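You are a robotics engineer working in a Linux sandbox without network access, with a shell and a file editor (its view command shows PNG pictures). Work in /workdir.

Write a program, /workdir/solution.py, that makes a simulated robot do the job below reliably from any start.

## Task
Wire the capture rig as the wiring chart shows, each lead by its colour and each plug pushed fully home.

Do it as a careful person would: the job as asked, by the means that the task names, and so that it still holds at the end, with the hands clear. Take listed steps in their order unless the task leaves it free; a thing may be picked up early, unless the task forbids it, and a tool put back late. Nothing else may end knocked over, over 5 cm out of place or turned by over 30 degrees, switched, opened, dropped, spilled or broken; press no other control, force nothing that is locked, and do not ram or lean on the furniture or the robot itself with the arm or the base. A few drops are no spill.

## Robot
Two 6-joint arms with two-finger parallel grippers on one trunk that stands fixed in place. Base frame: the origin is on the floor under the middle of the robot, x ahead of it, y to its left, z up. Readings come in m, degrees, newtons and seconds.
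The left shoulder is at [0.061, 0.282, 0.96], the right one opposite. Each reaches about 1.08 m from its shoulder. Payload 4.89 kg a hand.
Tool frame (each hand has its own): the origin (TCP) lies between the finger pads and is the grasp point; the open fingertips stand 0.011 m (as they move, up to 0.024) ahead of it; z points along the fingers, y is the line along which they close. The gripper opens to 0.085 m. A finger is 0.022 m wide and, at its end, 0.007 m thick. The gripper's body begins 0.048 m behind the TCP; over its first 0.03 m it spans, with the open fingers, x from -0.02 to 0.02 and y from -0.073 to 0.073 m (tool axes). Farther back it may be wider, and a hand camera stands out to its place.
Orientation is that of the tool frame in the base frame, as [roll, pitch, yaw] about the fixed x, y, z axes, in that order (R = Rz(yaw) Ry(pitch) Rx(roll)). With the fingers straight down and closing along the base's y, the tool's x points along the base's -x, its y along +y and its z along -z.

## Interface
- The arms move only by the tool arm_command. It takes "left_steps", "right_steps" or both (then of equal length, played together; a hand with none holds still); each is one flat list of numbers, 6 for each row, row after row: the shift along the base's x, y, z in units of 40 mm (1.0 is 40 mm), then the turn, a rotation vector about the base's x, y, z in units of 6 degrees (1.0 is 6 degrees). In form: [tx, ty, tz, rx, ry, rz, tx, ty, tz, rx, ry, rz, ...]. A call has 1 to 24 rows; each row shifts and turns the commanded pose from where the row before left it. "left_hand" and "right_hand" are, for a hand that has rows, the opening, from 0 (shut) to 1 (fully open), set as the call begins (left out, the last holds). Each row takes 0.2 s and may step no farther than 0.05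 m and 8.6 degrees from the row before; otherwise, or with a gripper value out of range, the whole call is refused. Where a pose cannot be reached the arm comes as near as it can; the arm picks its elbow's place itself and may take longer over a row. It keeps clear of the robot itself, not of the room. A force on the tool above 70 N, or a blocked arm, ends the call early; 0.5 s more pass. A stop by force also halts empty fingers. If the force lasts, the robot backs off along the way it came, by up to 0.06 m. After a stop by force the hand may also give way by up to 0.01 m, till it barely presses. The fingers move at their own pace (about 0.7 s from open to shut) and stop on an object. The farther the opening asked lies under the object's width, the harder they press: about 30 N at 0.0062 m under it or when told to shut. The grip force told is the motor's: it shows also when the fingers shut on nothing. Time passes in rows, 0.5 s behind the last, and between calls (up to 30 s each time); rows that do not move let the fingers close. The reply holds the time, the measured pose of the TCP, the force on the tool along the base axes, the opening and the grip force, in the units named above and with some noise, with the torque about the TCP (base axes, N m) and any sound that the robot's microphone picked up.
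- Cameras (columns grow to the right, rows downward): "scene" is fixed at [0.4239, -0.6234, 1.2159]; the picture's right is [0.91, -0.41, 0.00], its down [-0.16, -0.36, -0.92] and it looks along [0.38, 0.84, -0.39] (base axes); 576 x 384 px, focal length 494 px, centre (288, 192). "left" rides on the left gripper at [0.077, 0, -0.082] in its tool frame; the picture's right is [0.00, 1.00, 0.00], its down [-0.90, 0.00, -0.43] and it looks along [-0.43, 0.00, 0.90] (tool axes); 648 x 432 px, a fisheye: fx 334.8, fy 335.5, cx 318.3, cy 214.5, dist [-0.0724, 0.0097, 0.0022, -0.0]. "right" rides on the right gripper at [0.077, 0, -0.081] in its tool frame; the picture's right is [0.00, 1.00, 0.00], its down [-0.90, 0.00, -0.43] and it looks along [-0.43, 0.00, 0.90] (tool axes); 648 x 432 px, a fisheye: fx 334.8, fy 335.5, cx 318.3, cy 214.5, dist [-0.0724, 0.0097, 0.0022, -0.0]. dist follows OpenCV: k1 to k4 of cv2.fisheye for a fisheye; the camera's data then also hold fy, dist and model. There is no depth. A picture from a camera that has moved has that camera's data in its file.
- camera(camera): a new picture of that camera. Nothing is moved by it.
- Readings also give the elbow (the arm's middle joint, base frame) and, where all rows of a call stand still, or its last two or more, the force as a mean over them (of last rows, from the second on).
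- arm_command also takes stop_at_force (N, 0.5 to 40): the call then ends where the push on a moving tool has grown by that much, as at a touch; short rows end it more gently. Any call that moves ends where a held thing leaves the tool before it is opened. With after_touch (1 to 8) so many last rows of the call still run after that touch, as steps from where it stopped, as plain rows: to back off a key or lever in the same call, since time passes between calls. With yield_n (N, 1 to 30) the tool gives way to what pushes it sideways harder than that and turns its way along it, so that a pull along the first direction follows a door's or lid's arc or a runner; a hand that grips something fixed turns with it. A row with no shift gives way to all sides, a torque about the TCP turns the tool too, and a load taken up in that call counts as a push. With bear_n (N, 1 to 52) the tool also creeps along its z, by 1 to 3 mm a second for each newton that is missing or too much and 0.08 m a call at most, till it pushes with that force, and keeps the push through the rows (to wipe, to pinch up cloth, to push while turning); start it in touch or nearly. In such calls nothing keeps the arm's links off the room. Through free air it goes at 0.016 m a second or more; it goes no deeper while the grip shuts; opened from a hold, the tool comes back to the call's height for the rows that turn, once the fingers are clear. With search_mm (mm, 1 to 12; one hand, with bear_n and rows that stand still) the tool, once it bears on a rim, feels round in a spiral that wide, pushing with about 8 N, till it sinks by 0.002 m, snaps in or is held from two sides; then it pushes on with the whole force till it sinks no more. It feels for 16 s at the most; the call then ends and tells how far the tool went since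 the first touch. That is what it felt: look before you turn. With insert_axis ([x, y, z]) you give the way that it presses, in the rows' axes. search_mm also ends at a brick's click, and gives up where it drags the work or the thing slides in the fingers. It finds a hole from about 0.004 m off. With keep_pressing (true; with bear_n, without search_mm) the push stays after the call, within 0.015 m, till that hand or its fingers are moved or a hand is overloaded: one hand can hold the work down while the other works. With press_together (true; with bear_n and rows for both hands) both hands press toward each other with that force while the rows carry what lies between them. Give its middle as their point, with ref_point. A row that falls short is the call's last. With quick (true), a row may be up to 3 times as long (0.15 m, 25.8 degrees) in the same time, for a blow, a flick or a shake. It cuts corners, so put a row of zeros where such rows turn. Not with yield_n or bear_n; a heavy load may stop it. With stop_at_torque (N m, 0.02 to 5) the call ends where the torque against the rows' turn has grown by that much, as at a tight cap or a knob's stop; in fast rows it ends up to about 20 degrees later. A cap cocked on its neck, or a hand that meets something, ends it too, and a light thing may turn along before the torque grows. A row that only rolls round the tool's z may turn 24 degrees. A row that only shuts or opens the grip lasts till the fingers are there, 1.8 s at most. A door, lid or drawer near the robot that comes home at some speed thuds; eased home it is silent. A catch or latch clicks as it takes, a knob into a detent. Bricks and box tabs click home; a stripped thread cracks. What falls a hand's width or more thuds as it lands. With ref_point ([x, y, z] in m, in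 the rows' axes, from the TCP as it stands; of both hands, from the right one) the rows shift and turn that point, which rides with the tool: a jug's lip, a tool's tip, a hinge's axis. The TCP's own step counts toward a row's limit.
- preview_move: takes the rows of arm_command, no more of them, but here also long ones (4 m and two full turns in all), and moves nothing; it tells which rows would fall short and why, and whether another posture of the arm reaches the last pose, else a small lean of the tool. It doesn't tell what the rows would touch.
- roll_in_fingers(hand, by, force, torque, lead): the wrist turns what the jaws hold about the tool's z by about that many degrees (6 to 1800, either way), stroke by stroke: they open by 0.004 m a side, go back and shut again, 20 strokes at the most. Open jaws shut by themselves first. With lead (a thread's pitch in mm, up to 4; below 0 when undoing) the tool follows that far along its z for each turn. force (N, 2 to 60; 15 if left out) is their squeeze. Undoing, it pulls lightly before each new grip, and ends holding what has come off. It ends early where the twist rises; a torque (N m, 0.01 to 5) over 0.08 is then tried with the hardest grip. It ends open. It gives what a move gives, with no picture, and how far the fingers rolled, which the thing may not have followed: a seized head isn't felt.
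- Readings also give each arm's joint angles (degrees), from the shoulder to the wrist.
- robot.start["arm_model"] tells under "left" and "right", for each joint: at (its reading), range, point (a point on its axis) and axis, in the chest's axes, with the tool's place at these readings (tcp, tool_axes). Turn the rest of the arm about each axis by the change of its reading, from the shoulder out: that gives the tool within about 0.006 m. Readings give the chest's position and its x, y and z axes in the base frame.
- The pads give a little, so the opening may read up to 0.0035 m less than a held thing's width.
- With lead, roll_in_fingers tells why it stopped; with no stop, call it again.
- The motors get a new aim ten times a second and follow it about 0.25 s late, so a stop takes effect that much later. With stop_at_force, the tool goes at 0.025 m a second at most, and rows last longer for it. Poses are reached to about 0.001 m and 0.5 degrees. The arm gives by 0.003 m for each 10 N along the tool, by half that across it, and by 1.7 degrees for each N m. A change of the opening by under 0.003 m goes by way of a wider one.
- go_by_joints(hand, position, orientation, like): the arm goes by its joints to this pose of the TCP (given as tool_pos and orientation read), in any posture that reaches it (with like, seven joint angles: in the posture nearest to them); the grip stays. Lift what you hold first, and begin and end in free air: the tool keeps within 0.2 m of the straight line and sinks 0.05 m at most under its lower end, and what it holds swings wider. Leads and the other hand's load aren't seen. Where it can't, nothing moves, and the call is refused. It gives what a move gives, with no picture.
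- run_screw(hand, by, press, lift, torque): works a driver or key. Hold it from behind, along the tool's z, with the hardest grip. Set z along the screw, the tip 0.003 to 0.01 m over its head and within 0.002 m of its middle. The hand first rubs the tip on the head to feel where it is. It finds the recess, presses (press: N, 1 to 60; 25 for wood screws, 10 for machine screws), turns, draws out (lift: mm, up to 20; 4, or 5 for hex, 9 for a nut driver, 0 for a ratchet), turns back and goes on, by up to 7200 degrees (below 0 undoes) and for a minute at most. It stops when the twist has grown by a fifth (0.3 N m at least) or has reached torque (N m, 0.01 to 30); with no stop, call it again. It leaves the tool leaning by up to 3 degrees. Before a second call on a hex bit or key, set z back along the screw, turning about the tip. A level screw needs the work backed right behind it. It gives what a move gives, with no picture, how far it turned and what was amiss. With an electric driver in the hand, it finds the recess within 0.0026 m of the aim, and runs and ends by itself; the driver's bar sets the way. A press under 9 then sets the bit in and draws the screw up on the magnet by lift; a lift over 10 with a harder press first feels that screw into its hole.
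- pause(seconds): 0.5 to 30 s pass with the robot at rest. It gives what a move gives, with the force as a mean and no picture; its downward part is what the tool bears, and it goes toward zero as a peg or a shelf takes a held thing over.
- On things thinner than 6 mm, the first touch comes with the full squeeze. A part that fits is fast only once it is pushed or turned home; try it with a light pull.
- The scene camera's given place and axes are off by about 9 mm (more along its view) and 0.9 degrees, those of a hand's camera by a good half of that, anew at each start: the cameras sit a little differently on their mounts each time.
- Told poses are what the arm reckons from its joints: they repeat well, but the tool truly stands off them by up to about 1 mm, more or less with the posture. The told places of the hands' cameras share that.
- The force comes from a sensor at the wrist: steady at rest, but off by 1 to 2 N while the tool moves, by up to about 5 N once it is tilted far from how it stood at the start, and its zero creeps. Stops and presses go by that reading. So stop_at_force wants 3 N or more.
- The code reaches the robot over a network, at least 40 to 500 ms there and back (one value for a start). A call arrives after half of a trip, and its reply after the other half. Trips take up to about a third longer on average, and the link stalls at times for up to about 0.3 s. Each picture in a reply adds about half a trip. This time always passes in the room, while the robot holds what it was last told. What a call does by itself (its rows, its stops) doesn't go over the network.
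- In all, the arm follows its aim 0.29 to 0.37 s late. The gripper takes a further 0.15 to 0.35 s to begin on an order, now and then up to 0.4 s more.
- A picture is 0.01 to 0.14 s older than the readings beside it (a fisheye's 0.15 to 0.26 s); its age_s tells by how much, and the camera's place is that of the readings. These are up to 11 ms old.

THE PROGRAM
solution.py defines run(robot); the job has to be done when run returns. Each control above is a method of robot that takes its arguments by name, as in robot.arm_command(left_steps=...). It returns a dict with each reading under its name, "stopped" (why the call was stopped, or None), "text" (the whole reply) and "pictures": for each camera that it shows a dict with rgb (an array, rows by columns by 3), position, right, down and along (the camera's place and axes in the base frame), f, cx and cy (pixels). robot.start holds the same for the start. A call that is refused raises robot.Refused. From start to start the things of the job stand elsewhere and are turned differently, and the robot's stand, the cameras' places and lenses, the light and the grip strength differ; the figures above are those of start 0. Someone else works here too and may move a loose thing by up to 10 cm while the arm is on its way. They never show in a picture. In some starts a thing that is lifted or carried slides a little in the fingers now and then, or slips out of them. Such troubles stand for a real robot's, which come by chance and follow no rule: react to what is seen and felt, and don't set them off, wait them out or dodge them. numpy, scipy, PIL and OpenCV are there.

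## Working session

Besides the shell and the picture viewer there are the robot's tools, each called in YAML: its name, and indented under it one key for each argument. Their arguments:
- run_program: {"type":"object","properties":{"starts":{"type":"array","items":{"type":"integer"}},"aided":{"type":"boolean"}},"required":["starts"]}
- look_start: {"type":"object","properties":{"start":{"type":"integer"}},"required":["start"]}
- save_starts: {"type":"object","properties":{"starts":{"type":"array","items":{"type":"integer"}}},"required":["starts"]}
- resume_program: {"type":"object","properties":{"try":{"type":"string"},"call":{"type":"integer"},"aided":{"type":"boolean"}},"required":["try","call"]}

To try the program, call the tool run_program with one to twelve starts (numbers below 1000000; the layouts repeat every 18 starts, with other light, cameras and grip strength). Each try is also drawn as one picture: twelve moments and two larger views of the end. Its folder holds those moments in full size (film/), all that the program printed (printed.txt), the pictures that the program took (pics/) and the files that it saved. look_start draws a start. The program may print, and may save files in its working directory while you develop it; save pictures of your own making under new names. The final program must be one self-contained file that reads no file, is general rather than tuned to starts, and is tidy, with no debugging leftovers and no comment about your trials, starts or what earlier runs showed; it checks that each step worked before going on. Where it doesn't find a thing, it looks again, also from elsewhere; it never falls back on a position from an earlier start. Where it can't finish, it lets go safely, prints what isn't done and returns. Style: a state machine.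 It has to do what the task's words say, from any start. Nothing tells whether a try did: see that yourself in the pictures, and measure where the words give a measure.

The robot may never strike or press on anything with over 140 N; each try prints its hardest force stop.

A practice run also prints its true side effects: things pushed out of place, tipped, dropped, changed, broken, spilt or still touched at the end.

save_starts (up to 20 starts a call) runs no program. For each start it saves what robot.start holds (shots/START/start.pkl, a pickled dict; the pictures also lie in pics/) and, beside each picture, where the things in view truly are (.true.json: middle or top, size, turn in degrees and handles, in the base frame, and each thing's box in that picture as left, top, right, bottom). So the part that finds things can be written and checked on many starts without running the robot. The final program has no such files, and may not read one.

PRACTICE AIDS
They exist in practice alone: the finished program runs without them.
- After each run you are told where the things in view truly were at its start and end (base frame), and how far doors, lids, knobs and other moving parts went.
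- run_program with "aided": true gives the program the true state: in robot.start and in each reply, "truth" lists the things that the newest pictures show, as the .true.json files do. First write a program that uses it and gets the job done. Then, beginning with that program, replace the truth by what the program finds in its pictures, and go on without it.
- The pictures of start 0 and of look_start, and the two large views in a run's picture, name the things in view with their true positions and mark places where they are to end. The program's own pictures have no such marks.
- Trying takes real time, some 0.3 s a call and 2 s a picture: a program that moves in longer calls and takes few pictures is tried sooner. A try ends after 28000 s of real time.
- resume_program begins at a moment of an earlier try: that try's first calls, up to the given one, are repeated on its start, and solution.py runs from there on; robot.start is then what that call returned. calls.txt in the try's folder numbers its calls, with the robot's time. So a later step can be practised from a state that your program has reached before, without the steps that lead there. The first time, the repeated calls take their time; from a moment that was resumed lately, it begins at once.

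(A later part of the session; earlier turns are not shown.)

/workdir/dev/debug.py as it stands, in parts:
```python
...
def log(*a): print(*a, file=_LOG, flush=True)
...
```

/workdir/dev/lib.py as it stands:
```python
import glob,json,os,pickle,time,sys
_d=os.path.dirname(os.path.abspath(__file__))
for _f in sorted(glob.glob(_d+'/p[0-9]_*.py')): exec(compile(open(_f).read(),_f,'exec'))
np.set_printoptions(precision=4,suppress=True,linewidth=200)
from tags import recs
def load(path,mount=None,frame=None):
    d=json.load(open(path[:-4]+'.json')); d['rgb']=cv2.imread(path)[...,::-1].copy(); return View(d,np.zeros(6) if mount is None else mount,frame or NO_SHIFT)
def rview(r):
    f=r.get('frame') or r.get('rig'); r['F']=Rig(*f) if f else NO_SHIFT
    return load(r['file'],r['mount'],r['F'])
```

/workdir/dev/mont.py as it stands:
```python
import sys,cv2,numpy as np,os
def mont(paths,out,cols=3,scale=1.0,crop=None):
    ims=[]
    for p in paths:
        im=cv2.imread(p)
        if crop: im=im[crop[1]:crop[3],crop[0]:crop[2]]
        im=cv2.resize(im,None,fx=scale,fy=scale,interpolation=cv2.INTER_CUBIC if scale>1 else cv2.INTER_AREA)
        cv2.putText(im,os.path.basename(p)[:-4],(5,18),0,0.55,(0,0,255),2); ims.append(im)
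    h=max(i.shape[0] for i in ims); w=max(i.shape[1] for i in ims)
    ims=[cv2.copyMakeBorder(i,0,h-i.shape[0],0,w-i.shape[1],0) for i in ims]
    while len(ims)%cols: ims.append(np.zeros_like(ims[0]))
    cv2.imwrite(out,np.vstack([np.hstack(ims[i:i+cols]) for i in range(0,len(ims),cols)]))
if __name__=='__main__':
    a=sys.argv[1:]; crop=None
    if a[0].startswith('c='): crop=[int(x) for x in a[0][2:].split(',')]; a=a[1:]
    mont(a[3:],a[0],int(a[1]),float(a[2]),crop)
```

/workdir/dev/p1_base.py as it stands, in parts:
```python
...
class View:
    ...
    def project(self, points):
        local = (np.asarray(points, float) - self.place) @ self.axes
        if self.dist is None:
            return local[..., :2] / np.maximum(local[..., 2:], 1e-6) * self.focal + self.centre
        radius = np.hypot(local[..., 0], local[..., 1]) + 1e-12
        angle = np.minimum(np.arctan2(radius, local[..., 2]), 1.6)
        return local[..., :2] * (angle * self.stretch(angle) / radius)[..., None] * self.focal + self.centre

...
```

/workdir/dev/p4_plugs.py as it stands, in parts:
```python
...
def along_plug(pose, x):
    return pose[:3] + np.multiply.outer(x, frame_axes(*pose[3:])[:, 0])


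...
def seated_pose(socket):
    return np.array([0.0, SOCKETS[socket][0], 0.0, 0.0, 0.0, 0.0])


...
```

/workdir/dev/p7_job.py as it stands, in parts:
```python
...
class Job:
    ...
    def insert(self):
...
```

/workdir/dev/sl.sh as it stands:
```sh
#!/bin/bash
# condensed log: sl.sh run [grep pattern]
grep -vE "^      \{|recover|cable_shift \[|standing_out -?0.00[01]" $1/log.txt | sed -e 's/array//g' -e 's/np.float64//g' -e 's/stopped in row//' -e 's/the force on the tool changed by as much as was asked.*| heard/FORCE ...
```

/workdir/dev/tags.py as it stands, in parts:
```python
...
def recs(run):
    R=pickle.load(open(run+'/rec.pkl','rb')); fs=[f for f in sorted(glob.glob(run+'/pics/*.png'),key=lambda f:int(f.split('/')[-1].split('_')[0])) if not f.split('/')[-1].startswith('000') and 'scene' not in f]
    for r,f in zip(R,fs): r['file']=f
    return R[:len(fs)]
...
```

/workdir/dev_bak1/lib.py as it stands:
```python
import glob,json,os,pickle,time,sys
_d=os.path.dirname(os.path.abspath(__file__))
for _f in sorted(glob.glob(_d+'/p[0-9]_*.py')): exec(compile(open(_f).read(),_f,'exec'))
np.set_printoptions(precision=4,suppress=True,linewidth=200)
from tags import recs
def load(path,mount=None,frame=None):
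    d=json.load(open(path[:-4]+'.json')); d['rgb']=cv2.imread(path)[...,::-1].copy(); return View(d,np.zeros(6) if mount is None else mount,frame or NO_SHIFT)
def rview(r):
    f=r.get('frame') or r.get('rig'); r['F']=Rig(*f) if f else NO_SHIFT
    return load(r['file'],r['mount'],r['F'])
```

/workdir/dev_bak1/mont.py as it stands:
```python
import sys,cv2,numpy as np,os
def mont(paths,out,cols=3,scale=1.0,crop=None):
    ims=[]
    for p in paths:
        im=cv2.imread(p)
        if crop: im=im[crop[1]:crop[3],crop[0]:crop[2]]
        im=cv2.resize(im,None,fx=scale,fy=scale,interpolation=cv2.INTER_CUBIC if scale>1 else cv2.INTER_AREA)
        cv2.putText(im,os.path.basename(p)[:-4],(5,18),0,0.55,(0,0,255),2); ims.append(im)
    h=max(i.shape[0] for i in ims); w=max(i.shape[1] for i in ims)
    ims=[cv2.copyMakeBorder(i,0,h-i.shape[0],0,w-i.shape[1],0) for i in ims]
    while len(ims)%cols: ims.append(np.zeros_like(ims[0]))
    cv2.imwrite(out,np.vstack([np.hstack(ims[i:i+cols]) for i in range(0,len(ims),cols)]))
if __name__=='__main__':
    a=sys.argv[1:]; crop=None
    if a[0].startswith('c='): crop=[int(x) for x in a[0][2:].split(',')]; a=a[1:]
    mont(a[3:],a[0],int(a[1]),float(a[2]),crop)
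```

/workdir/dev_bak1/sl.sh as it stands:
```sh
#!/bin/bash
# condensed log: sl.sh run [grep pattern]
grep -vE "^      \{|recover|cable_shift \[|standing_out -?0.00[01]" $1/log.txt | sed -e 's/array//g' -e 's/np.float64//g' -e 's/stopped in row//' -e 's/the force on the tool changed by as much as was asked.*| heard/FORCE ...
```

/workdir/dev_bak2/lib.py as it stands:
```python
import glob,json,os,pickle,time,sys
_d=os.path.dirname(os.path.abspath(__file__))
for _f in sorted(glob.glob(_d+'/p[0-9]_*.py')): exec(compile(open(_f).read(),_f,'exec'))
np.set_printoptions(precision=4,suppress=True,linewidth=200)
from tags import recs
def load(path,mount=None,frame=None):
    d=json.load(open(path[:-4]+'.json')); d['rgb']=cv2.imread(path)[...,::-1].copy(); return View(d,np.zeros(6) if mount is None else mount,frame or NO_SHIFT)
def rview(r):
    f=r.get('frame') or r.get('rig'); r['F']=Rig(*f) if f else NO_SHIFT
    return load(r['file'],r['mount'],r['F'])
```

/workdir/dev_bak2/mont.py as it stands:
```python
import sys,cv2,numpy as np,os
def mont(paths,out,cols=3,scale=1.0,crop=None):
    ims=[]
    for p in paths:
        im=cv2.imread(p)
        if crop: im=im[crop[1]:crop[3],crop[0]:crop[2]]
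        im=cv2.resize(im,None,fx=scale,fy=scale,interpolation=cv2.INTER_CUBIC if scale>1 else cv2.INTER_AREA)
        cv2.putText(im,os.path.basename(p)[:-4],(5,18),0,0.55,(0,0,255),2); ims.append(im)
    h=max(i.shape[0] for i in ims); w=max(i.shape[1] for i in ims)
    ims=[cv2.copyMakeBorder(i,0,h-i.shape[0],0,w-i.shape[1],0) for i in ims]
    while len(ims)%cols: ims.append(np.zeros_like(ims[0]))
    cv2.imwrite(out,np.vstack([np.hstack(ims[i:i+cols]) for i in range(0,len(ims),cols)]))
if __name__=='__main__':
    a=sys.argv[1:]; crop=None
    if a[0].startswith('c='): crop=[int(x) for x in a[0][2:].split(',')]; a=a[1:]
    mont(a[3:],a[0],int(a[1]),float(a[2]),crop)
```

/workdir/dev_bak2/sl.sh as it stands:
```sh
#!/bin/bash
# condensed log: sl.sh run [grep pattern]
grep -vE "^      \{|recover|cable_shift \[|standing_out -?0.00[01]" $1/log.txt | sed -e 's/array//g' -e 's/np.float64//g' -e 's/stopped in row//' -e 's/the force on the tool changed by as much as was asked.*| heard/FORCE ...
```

```bash
cd /workdir && cat dev/ms.py | head -30; python3 - <<'EOF'
import sys; sys.path.insert(0,'dev')
from lib import *
R=recs('runs/015_start74')
idx=[i for i,r in enumerate(R) if r['tag'].startswith('check')]
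for i in idx: print(i,R[i]['tag'])
ims=[]
S=[r for r in R if r['tag'].startswith('scan red')]
sel=[S[-3*k+1] for k in (8,7,6,5,4,3)]
tiles=[cv2.resize(cv2.imread(r['file'])[::-1,::-1],(486,324),interpolation=cv2.INTER_AREA) for r in sel]
ch=[R[i] for i in idx[-11:-7]]
for r in ch[:3]:
    v=rview(r); u=v.project(along_plug(seated_pose('BATTERY OUT'),-0.02)); im=cv2.imread(r['file'])
    c=cv2.getRectSubPix(im,(162,108),tuple(map(float,u))); tiles.append(cv2.resize(c,(486,324),interpolation=cv2.INTER_CUBIC)[::-1,::-1])
cv2.imwrite('v/a.png',np.vstack([np.hstack(tiles[i:i+3]) for i in (0,3,6)]))
EOF
```

```text
import sys; sys.path.insert(0,'dev')
from tags import recs
from mont import mont
R=recs(sys.argv[1]); col=sys.argv[2]; a,b=(int(x) for x in sys.argv[3:5]) if len(sys.argv)>3 else (0,16)
S=[r for r in R if r['tag'].startswith('scan')][2::3]
f=[r['file'] for r in S if col=='all' or r['tag'].split()[1]==col]; print(len(f)); mont(f[a:b],'v/a.png',4,0.58)
56 check green CAM 2 DATA
61 check green hub CAM 2
66 check blue CAM 1 DATA
71 check blue hub CAM 1
76 check yellow hub LIGHT
81 check yellow STROBE SYNC
90 check red BATTERY OUT
127 check red hub POWER
128 check red hub POWER
129 check red hub POWER
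130 check red hub POWER
131 check red BATTERY OUT
132 check blue CAM 1 DATA
133 check red hub POWER
134 check blue hub CAM 1
135 check green hub CAM 2
136 check yellow hub LIGHT
137 check green CAM 2 DATA
```

View /workdir/v/a.png

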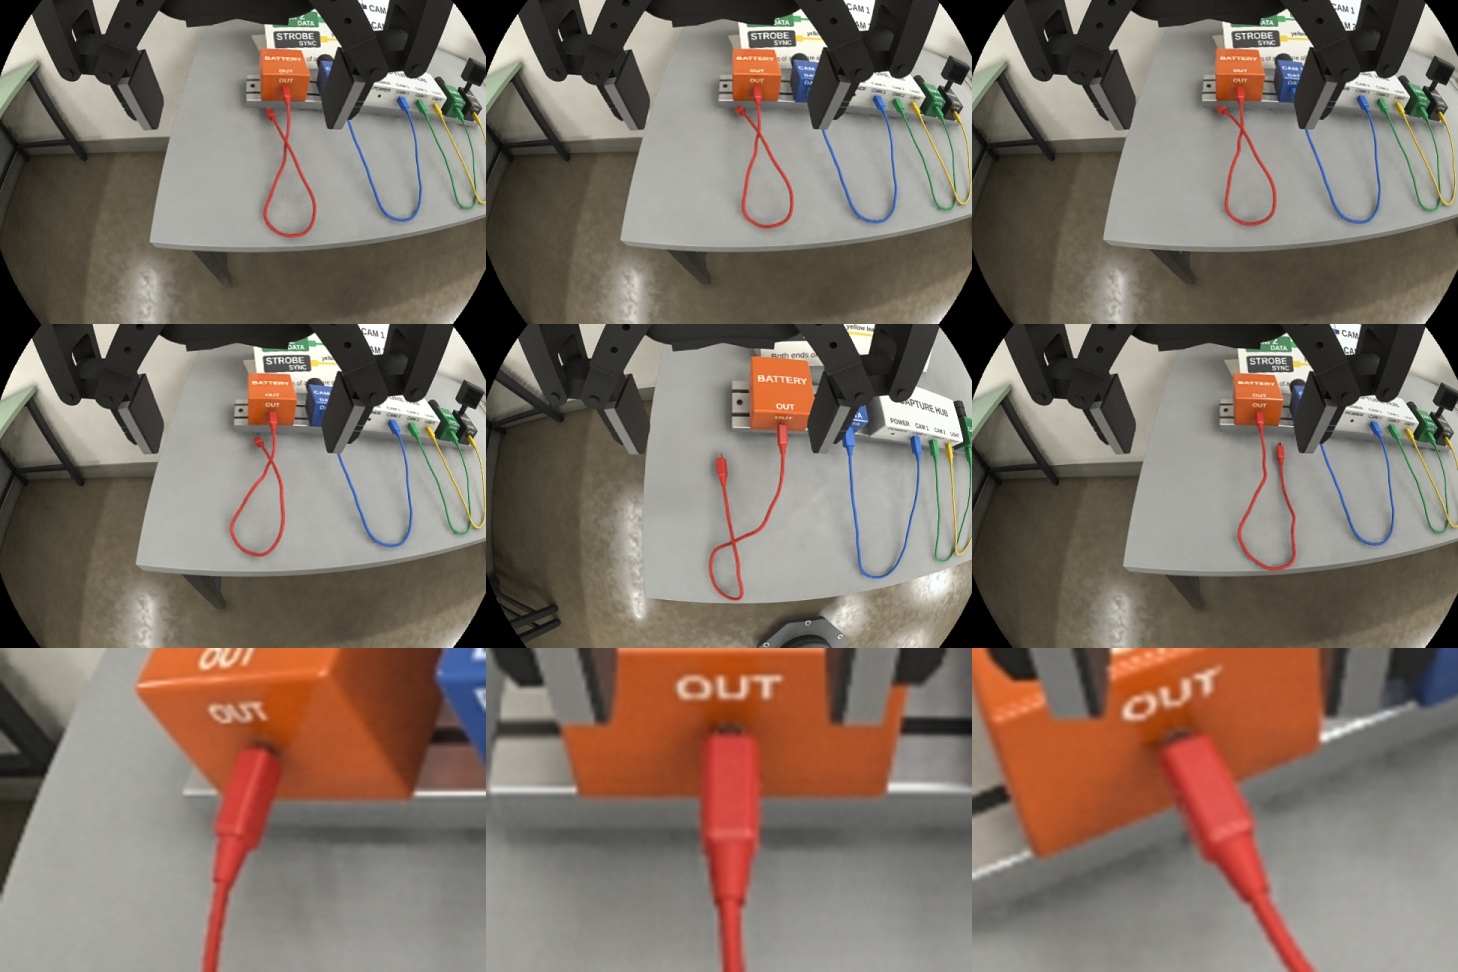

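```bash
cd /workdir && python3 - <<'EOF'
import glob,re,collections
C=collections.defaultdict(collections.Counter)
for f in sorted(glob.glob('runs/01[35]_*/log.txt')):
    g=[]
    for l in open(f):
        if 'standing_out' in l: g.append(l.split()[-1])
        m=re.search(r'check \w+ -> \w+ (.*)',l)
        if m:
            v=[None if x=='None' else round(float(x)*1e3,1) for x in g]; g=[]
            for x in v: C[m.group(1)][x]+=1
            if len(v)>1 or abs(v[0])>0.6: print(f[5:16],m.group(1),v)
for k,c in C.items(): print(k,sorted(c.items(),key=lambda x:(x[0] is None,x[0])))
EOF
```

```text
013_start18 hub POWER [-1.0]
013_start21 hub LIGHT [-1.0]
013_start21 BATTERY OUT [-1.5]
013_start21 BATTERY OUT [-1.0]
013_start21 hub POWER [-1.0]
013_start25 hub CAM 1 [1.0]
013_start25 STROBE SYNC [-1.0]
013_start25 BATTERY OUT [-1.0]
013_start25 BATTERY OUT [-1.0]
013_start25 STROBE SYNC [-1.0]
013_start27 hub POWER [-1.0]
013_start44 CAM 2 DATA [-1.0]
013_start49 hub CAM 2 [5.0, 5.5, 5.5]
013_start58 hub LIGHT [-1.0]
013_start58 BATTERY OUT [-1.0]
013_start58 hub LIGHT [-1.0]
013_start67 BATTERY OUT [-1.0]
013_start67 BATTERY OUT [-1.0]
013_start71 CAM 2 DATA [-1.0]
013_start71 hub LIGHT [-1.0]
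013_start71 STROBE SYNC [-1.0]
013_start71 STROBE SYNC [-1.5]
013_start76 hub POWER [-1.0]
013_start76 BATTERY OUT [-1.0]
013_start76 BATTERY OUT [-1.0]
015_start74 BATTERY OUT [2.5, 2.5, 2.0]
015_start77 hub LIGHT [-1.0]
015_start78 CAM 2 DATA [-1.0]
015_start78 hub POWER [-1.0]
015_start80 hub CAM 1 [9.5, 10.0, 9.5]
015_start80 CAM 2 DATA [-1.0]
015_start82 hub POWER [-1.0]
015_start82 STROBE SYNC [-1.0]
015_start83 hub LIGHT [-1.0]
015_start83 BATTERY OUT [-1.0]
015_start83 hub LIGHT [-1.0]
015_start85 hub POWER [-1.0]
015_start85 BATTERY OUT [-1.0]
015_start85 BATTERY OUT [-1.0]
015_start87 CAM 2 DATA [-1.0]
015_start87 hub LIGHT [-1.0]
015_start87 hub POWER [-1.0]
015_start87 hub CAM 2 [-1.0]
015_start87 hub LIGHT [-1.0]
015_start87 STROBE SYNC [-1.0]
015_start94 hub LIGHT [-1.0]
015_start94 BATTERY OUT [-1.0]
015_start94 hub LIGHT [-1.0]
015_start94 hub CAM 2 [-1.0]
015_start94 hub POWER [-1.0]
CAM 2 DATA [(-1.0, 5), (-0.5, 32), (0.0, 9), (0.5, 2)]
hub CAM 2 [(-1.0, 2), (-0.5, 19), (0.0, 22), (0.5, 5), (5.0, 1), (5.5, 2)]
CAM 1 DATA [(-0.5, 7), (0.0, 32), (0.5, 7)]
hub CAM 1 [(-0.5, 18), (0.0, 21), (0.5, 4), (1.0, 1), (9.5, 2), (10.0, 1)]
hub LIGHT [(-1.0, 11), (-0.5, 33), (0.0, 4)]
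STROBE SYNC [(-1.5, 1), (-1.0, 5), (-0.5, 20), (0.0, 19), (0.5, 3)]
hub POWER [(-1.0, 9), (-0.5, 28), (0.0, 9)]
BATTERY OUT [(-1.5, 1), (-1.0, 12), (-0.5, 24), (0.0, 8), (0.5, 2), (2.0, 1), (2.5, 2)]
```

```bash
cd /workdir && python3 dev/ms.py runs/015_start82 blue 0 20
```

```text
14
```

View /workdir/v/a.png

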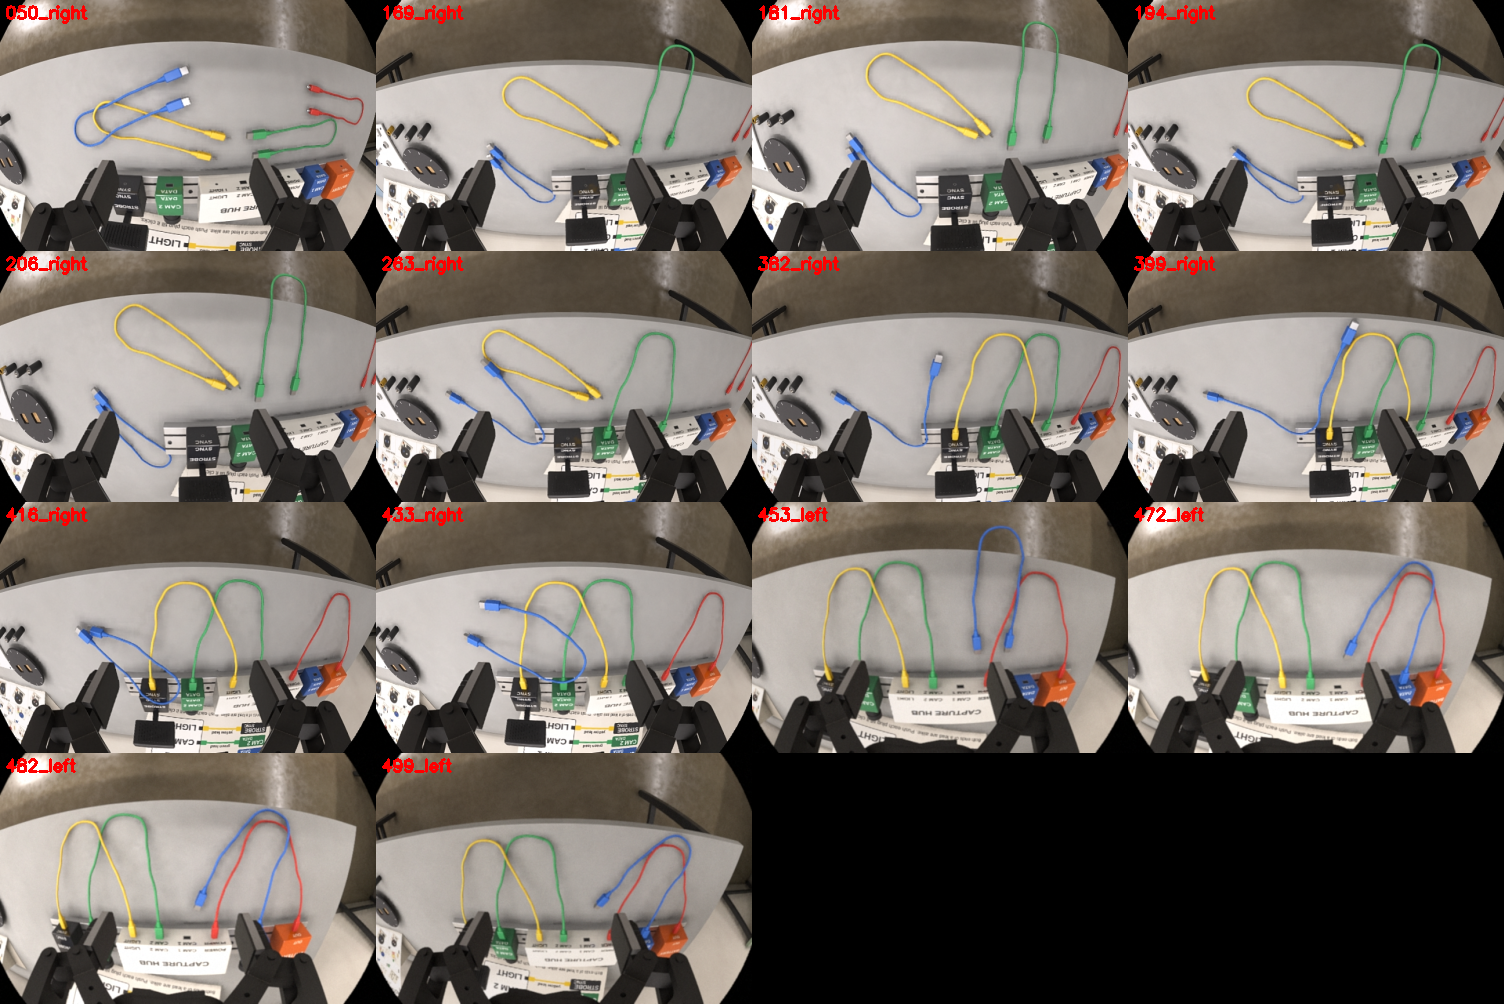

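```bash
cd /workdir && dev/sl.sh runs/015_start82 "." 200 | grep -v "scan\|cable_path\|choose\|standing\|check" | tail -64 | cut -c1-190; echo; dev/sl.sh runs/015_start94 "." 200 | grep -v "scan\|cable_path\|choose" | head -12
```

```text
[338-340 t=845 cpu=0.0] drag right -> RECOVER 
[342-348 t=859 cpu=1.6] find right -> PLAN_PLUG ([([ -0.2292, -0.2208, -0.043 , 160.2318, 0. , 1.5838]), ([ -0.0849, -0.5204, -0.043 , -105.1463, 0. , -2.4209])], [])
 plug_room (-1.0, ([ -0.2292, -0.2208, -0.043 , 160.2318, 0. , 1.5838]))
 plug_room (-1.0, ([ -0.0849, -0.5204, -0.043 , -105.1463, 0. , -2.4209]))
 SETBACK blue no plug lies ready to be taken; laying it anew
[348-349 t=863 cpu=0.0] plan_plug left -> PLAN_CABLE ('BATTERY OUT', ([-0.0658, 0.3269, -0.044 , 42.6828, -0.0089, 3.1345]))
[349-350 t=864 cpu=0.1] plan_cable right -> TAKE_CABLE (([ 0.003 , -0.3536, -0.0168, 61.0914, 0. , 0. ]), 0.155, 0.285, -90, ([-0. , 0.0589]), np.True_, 0.09)
[350-354 t=876 cpu=0.1] take_cable right -> LAY (([ 0.003 , -0.3532, -0.0167, 61.0786, -0. , -0.1 ]), 0.0028)
 FAULT drop at [-0.1194 -0.3533 0.2967 61.0786 0.1 0.4 ]
 call 356 stop: | heard thud [-0.1194 -0.3533 0.2967 61.0786 0.1 0.4 ] gap 0.0348 F [-0.1, -0.1, 0.4]
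 SETBACK blue its cable was held up or slipped out of the fingers
[354-357 t=897 cpu=0.0] lay right -> RECOVER 
[358-364 t=909 cpu=1.7] find right -> PLAN_PLUG ([([ -0.133 , -0.3889, -0.0312, -131.0805, -13.9084, -1.1883]), ([ -0.1275, -0.3686, -0.043 , -99.0236, -10.0939, -6.2779])], [])
 plug_room (-1.0, ([ -0.133 , -0.3889, -0.0312, -131.0805, -13.9084, -1.1883]))
 plug_room (-1.0, ([ -0.1275, -0.3686, -0.043 , -99.0236, -10.0939, -6.2779]))
 SETBACK blue no plug lies ready to be taken; laying it anew
[364-365 t=914 cpu=0.0] plan_plug left -> PLAN_CABLE ('BATTERY OUT', ([-0.0658, 0.3269, -0.044 , 42.6828, -0.0089, 3.1345]))
[365-366 t=915 cpu=0.1] plan_cable right -> TAKE_CABLE (([-0.063 , -0.2201, 0.0111, 42.5481, 0. , 0. ]), 0.132, 0.308, -90, ([-0. , 0.0749]), np.False_, 0.09)
[366-370 t=926 cpu=0.1] take_cable right -> DRAG (([-0.0633, -0.2207, 0.0107, 42.6786, 0.3 , 0.1 ]), 0.0024)
 SETBACK blue it lay awkwardly and was drawn aside
[370-372 t=934 cpu=0.0] drag right -> RECOVER 
[374-380 t=948 cpu=1.5] find right -> PLAN_PLUG ([([ -0.1841, -0.3025, -0.043 , -98.7659, 0. , 1.5988]), ([ -0.1057, -0.3627, -0.043 , -106.7048, -15.2932, 0.2026])], [])
 plug_room (0.028, ([ -0.1841, -0.3025, -0.043 , -98.7659, 0. , 1.5988]))
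 plug_room (-1.0, ([ -0.1057, -0.3627, -0.043 , -106.7048, -15.2932, 0.2026]))
 SETBACK blue no plug lies ready to be taken; laying it anew
[380-381 t=953 cpu=0.0] plan_plug left -> PLAN_CABLE ('BATTERY OUT', ([-0.0658, 0.3269, -0.044 , 42.6828, -0.0089, 3.1345]))
[381-381 t=953 cpu=0.1] plan_cable left -> TAKE_CABLE (([ -0.0433, -0.1355, 0.0149, -37.34 , 0. , 0. ]), 0.217, 0.223, 90, ([-0. , -0.0017]), np.True_, 0.093125)
[381-385 t=966 cpu=0.1] take_cable left -> LAY (([ -0.0435, -0.1354, 0.0149, -37.6569, 0.1 , 0.3 ]), 0.0032)
[385-391 t=1019 cpu=0.1] lay left -> RECOVER 
[393-399 t=1034 cpu=1.7] find left -> PLAN_PLUG ([([-0.0627, 0.1237, -0.043 , -1.7559, 0. , -1.4404]), ([-0.0602, 0.0593, -0.043 , 9.8469, 0. , -2.681 ])], [])
 plug_room (0.0087, ([-0.0627, 0.1237, -0.043 , -1.7559, 0. , -1.4404]))
 plug_room (0.0, ([-0.0602, 0.0593, -0.043 , 9.8469, 0. , -2.681 ]))
[399-399 t=1034 cpu=0.0] plan_plug left -> TAKE_PLUG ('CAM 1 DATA', ([-0.0627, 0.1237, -0.043 , -1.7559, 0. , -1.4404]))
[399-403 t=1046 cpu=0.2] take_plug left -> CARRY (([-0.0626, 0.124 , -0.043 , -1.7985, 0.0204, -1.1154]), 0.0148, PlugInHand(tip=([-0.0292, -0. , 0.0248]), tilt=(9.879623513090394)))
[403-405 t=1055 cpu=0.0] carry left -> INSERT 
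 call 406 stop: 10 (left hand): FORCE [-0.0277 0.1646 0.0195 0.2431 10.1 -0.1 ] gap 0.0148 F [3.7, 0.3, -1.0]
 call 407 stop: 9 (left hand): FORCE snap [-0.0194 0.1648 0.02 0.2431 9.5 -0.3 ] gap 0.0148 F [-1.1, 0.9, 0.2]
[405-409 t=1065 cpu=0.0] insert left -> CHECK snap
[411-417 t=1076 cpu=1.9] find left -> PLAN_PLUG ([([ -0.049 , 0.0477, -0.043 , -18.6823, 0. , -0.653 ])], [])
 plug_room (-0.0055, ([ -0.049 , 0.0477, -0.043 , -18.6823, 0. , -0.653 ]))
 SETBACK blue no plug lies ready to be taken; laying it anew
[417-417 t=1076 cpu=0.0] plan_plug left -> PLAN_CABLE ('CAM 1 DATA', ([-0.0626, 0.124 , -0.043 , -1.7985, 0.0204, -1.1154]))
[417-417 t=1076 cpu=0.1] plan_cable left -> TAKE_CABLE (([ -0.1173, 0.0713, -0.0251, -19.9033, 0. , 0. ]), 0.033, 0.033, 0, ([0.075, 0. ]), np.True_, 0.05250000000000002)
 FAULT cable moved [0.0178 0.0149 0. ]
 cable_shift None
 SETBACK blue its cable is no longer where it was
[417-419 t=1081 cpu=0.1] take_cable left -> RECOVER (([ -0.0992, 0.0856, 0.0207, -20.0569, 0.2 , -0.1 ]), 0.0132)
[421-427 t=1094 cpu=1.9] find left -> PLAN_PLUG ([([ -0.049 , 0.0479, -0.043 , -18.2713, 0. , 1.4081])], [])
 plug_room (-0.0055, ([ -0.049 , 0.0479, -0.043 , -18.2713, 0. , 1.4081]))
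 SETBACK blue no plug lies ready to be taken; laying it anew
[427-427 t=1094 cpu=0.0] plan_plug left -> PLAN_CABLE ('CAM 1 DATA', ([-0.0626, 0.124 , -0.043 , -1.7985, 0.0204, -1.1154]))
[427-427 t=1094 cpu=0.1] plan_cable left -> TAKE_CABLE (([ -0.1184, 0.0718, -0.0252, -19.689 , 0. , 0. ]), 0.034, 0.034, 0, ([0.075, 0. ]), np.True_, 0.07125000000000001)
[427-431 t=1107 cpu=0.1] take_cable left -> LAY (([ -0.1187, 0.0716, -0.0251, -19.5569, -0. , -0.1 ]), 0.0028)
[431-435 t=1126 cpu=0.0] lay left -> RECOVER 
[437-443 t=1139 cpu=1.6] find left -> PLAN_PLUG ([([ -0.0698, 0.0493, -0.043 , -29.6934, 0. , -3.7423])], [])
 plug_room (-0.0034, ([ -0.0698, 0.0493, -0.043 , -29.6934, 0. , -3.7423]))
 SETBACK blue no plug lies ready to be taken; laying it anew
[443-443 t=1139 cpu=0.0] plan_plug left -> PLAN_CABLE ('CAM 1 DATA', ([-0.0626, 0.124 , -0.043 , -1.7985, 0.0204, -1.1154]))
[443-443 t=1139 cpu=0.1] plan_cable left -> TAKE_CABLE (([ -0.1414, 0.0872, -0.026 , -22.2647, 0. , 0. ]), 0.042, 0.042, 0, ([0.075, 0. ]), np.True_, 0.193125)
[443-447 t=1152 cpu=0.1] take_cable left -> LAY (([ -0.1414, 0.0873, -0.0265, -22.6569, -0. , 0.2 ]), 0.0024)
[447-451 t=1176 cpu=0.0] lay left -> RECOVER 
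[453-453 t=1180 cpu=0.0] inspect left -> CHECK 
[468-468 t=1205 cpu=0.0] inspect right -> FINISH 
[468-469 t=1209 cpu=0.0] finish right -> DONE 

[0-34 t=45 cpu=3.0] survey right -> CHOOSE [(([0.812 , 0.0153, 0.7895]), 0.12714635845291147, ([ 0.0031, 0.0028, 0.0034, 0.0032, 0.0046, -0.0029])), (([0.813 , 0.0149, 0.7896]), -0.04765357221066382, 
[34-40 t=53 cpu=1.7] find right -> PLAN_CABLE ([([-0.157 , -0.088 , -0.043 , 83.7476, 0. , -0.3814]), ([-0.1993, -0.0599, -0.043 , 84.3231, 0. , 0.8795])], [])
[40-40 t=53 cpu=0.2] plan_cable right -> TAKE_CABLE (([ -0.2199, -0.308 , -0.0282, -32.0563, 0. , 0. ]), 0.219, 0.221, -90, ([-0. , 0.0212]), np.True_, -0.47)
 call 43 stop: 20 (right hand): FORCE [ -0.2194 -0.3079 -0.0253 -31.8523 -0.1 0. ] gap 0.0127 F [1.1, -1.0, 1.0]
[40-45 t=66 cpu=0.1] take_cable right -> LAY (([ -0.2194, -0.3078, -0.0242, -31.8523, -0.1 , 0.1 ]), 0.0036)
 FAULT drop at [ -0.1791 -0.2582 0.3219 -43.1523 0.3 -0.2 ]
 call 49 stop: | heard thud, thud, thud, thud [ -0.1787 -0.2581 0.3216 -43.1523 0.2 0.2 ] gap 0.0355 F [1.3, -0.7, 0.2]
 SETBACK blue its cable was held up or slipped out of the fingers
[45-50 t=78 cpu=0.0] lay right -> RECOVER 
[51-57 t=88 cpu=1.1] find right -> PLAN_CABLE ([([-0.0771, -0.0151, -0.044 , 61.483 , 0. , -0.1605]), ([-0.0415, -0.0459, -0.044 , 58.2546, 0. , -2.3396])], [])
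[57-57 t=88 cpu=0.1] plan_cable right -> TAKE_CABLE (([ -0.1807, -0.2378, -0.0282, -37.0187, 0. , 0. ]), 0.22, 0.22, -90, ([-0. , 0.0081]), np.True_, -0.47)
 call 60 stop: 20 (right hand): FORCE [ -0.1801 -0.2382 -0.0252 -37.0523 0.3 -0.2 ] gap 0.0127 F [0.4, -0.5, 1.0]
```

```bash
cd /workdir && python3 dev/ms.py runs/015_start80 green 0 12
```

```text
9
```

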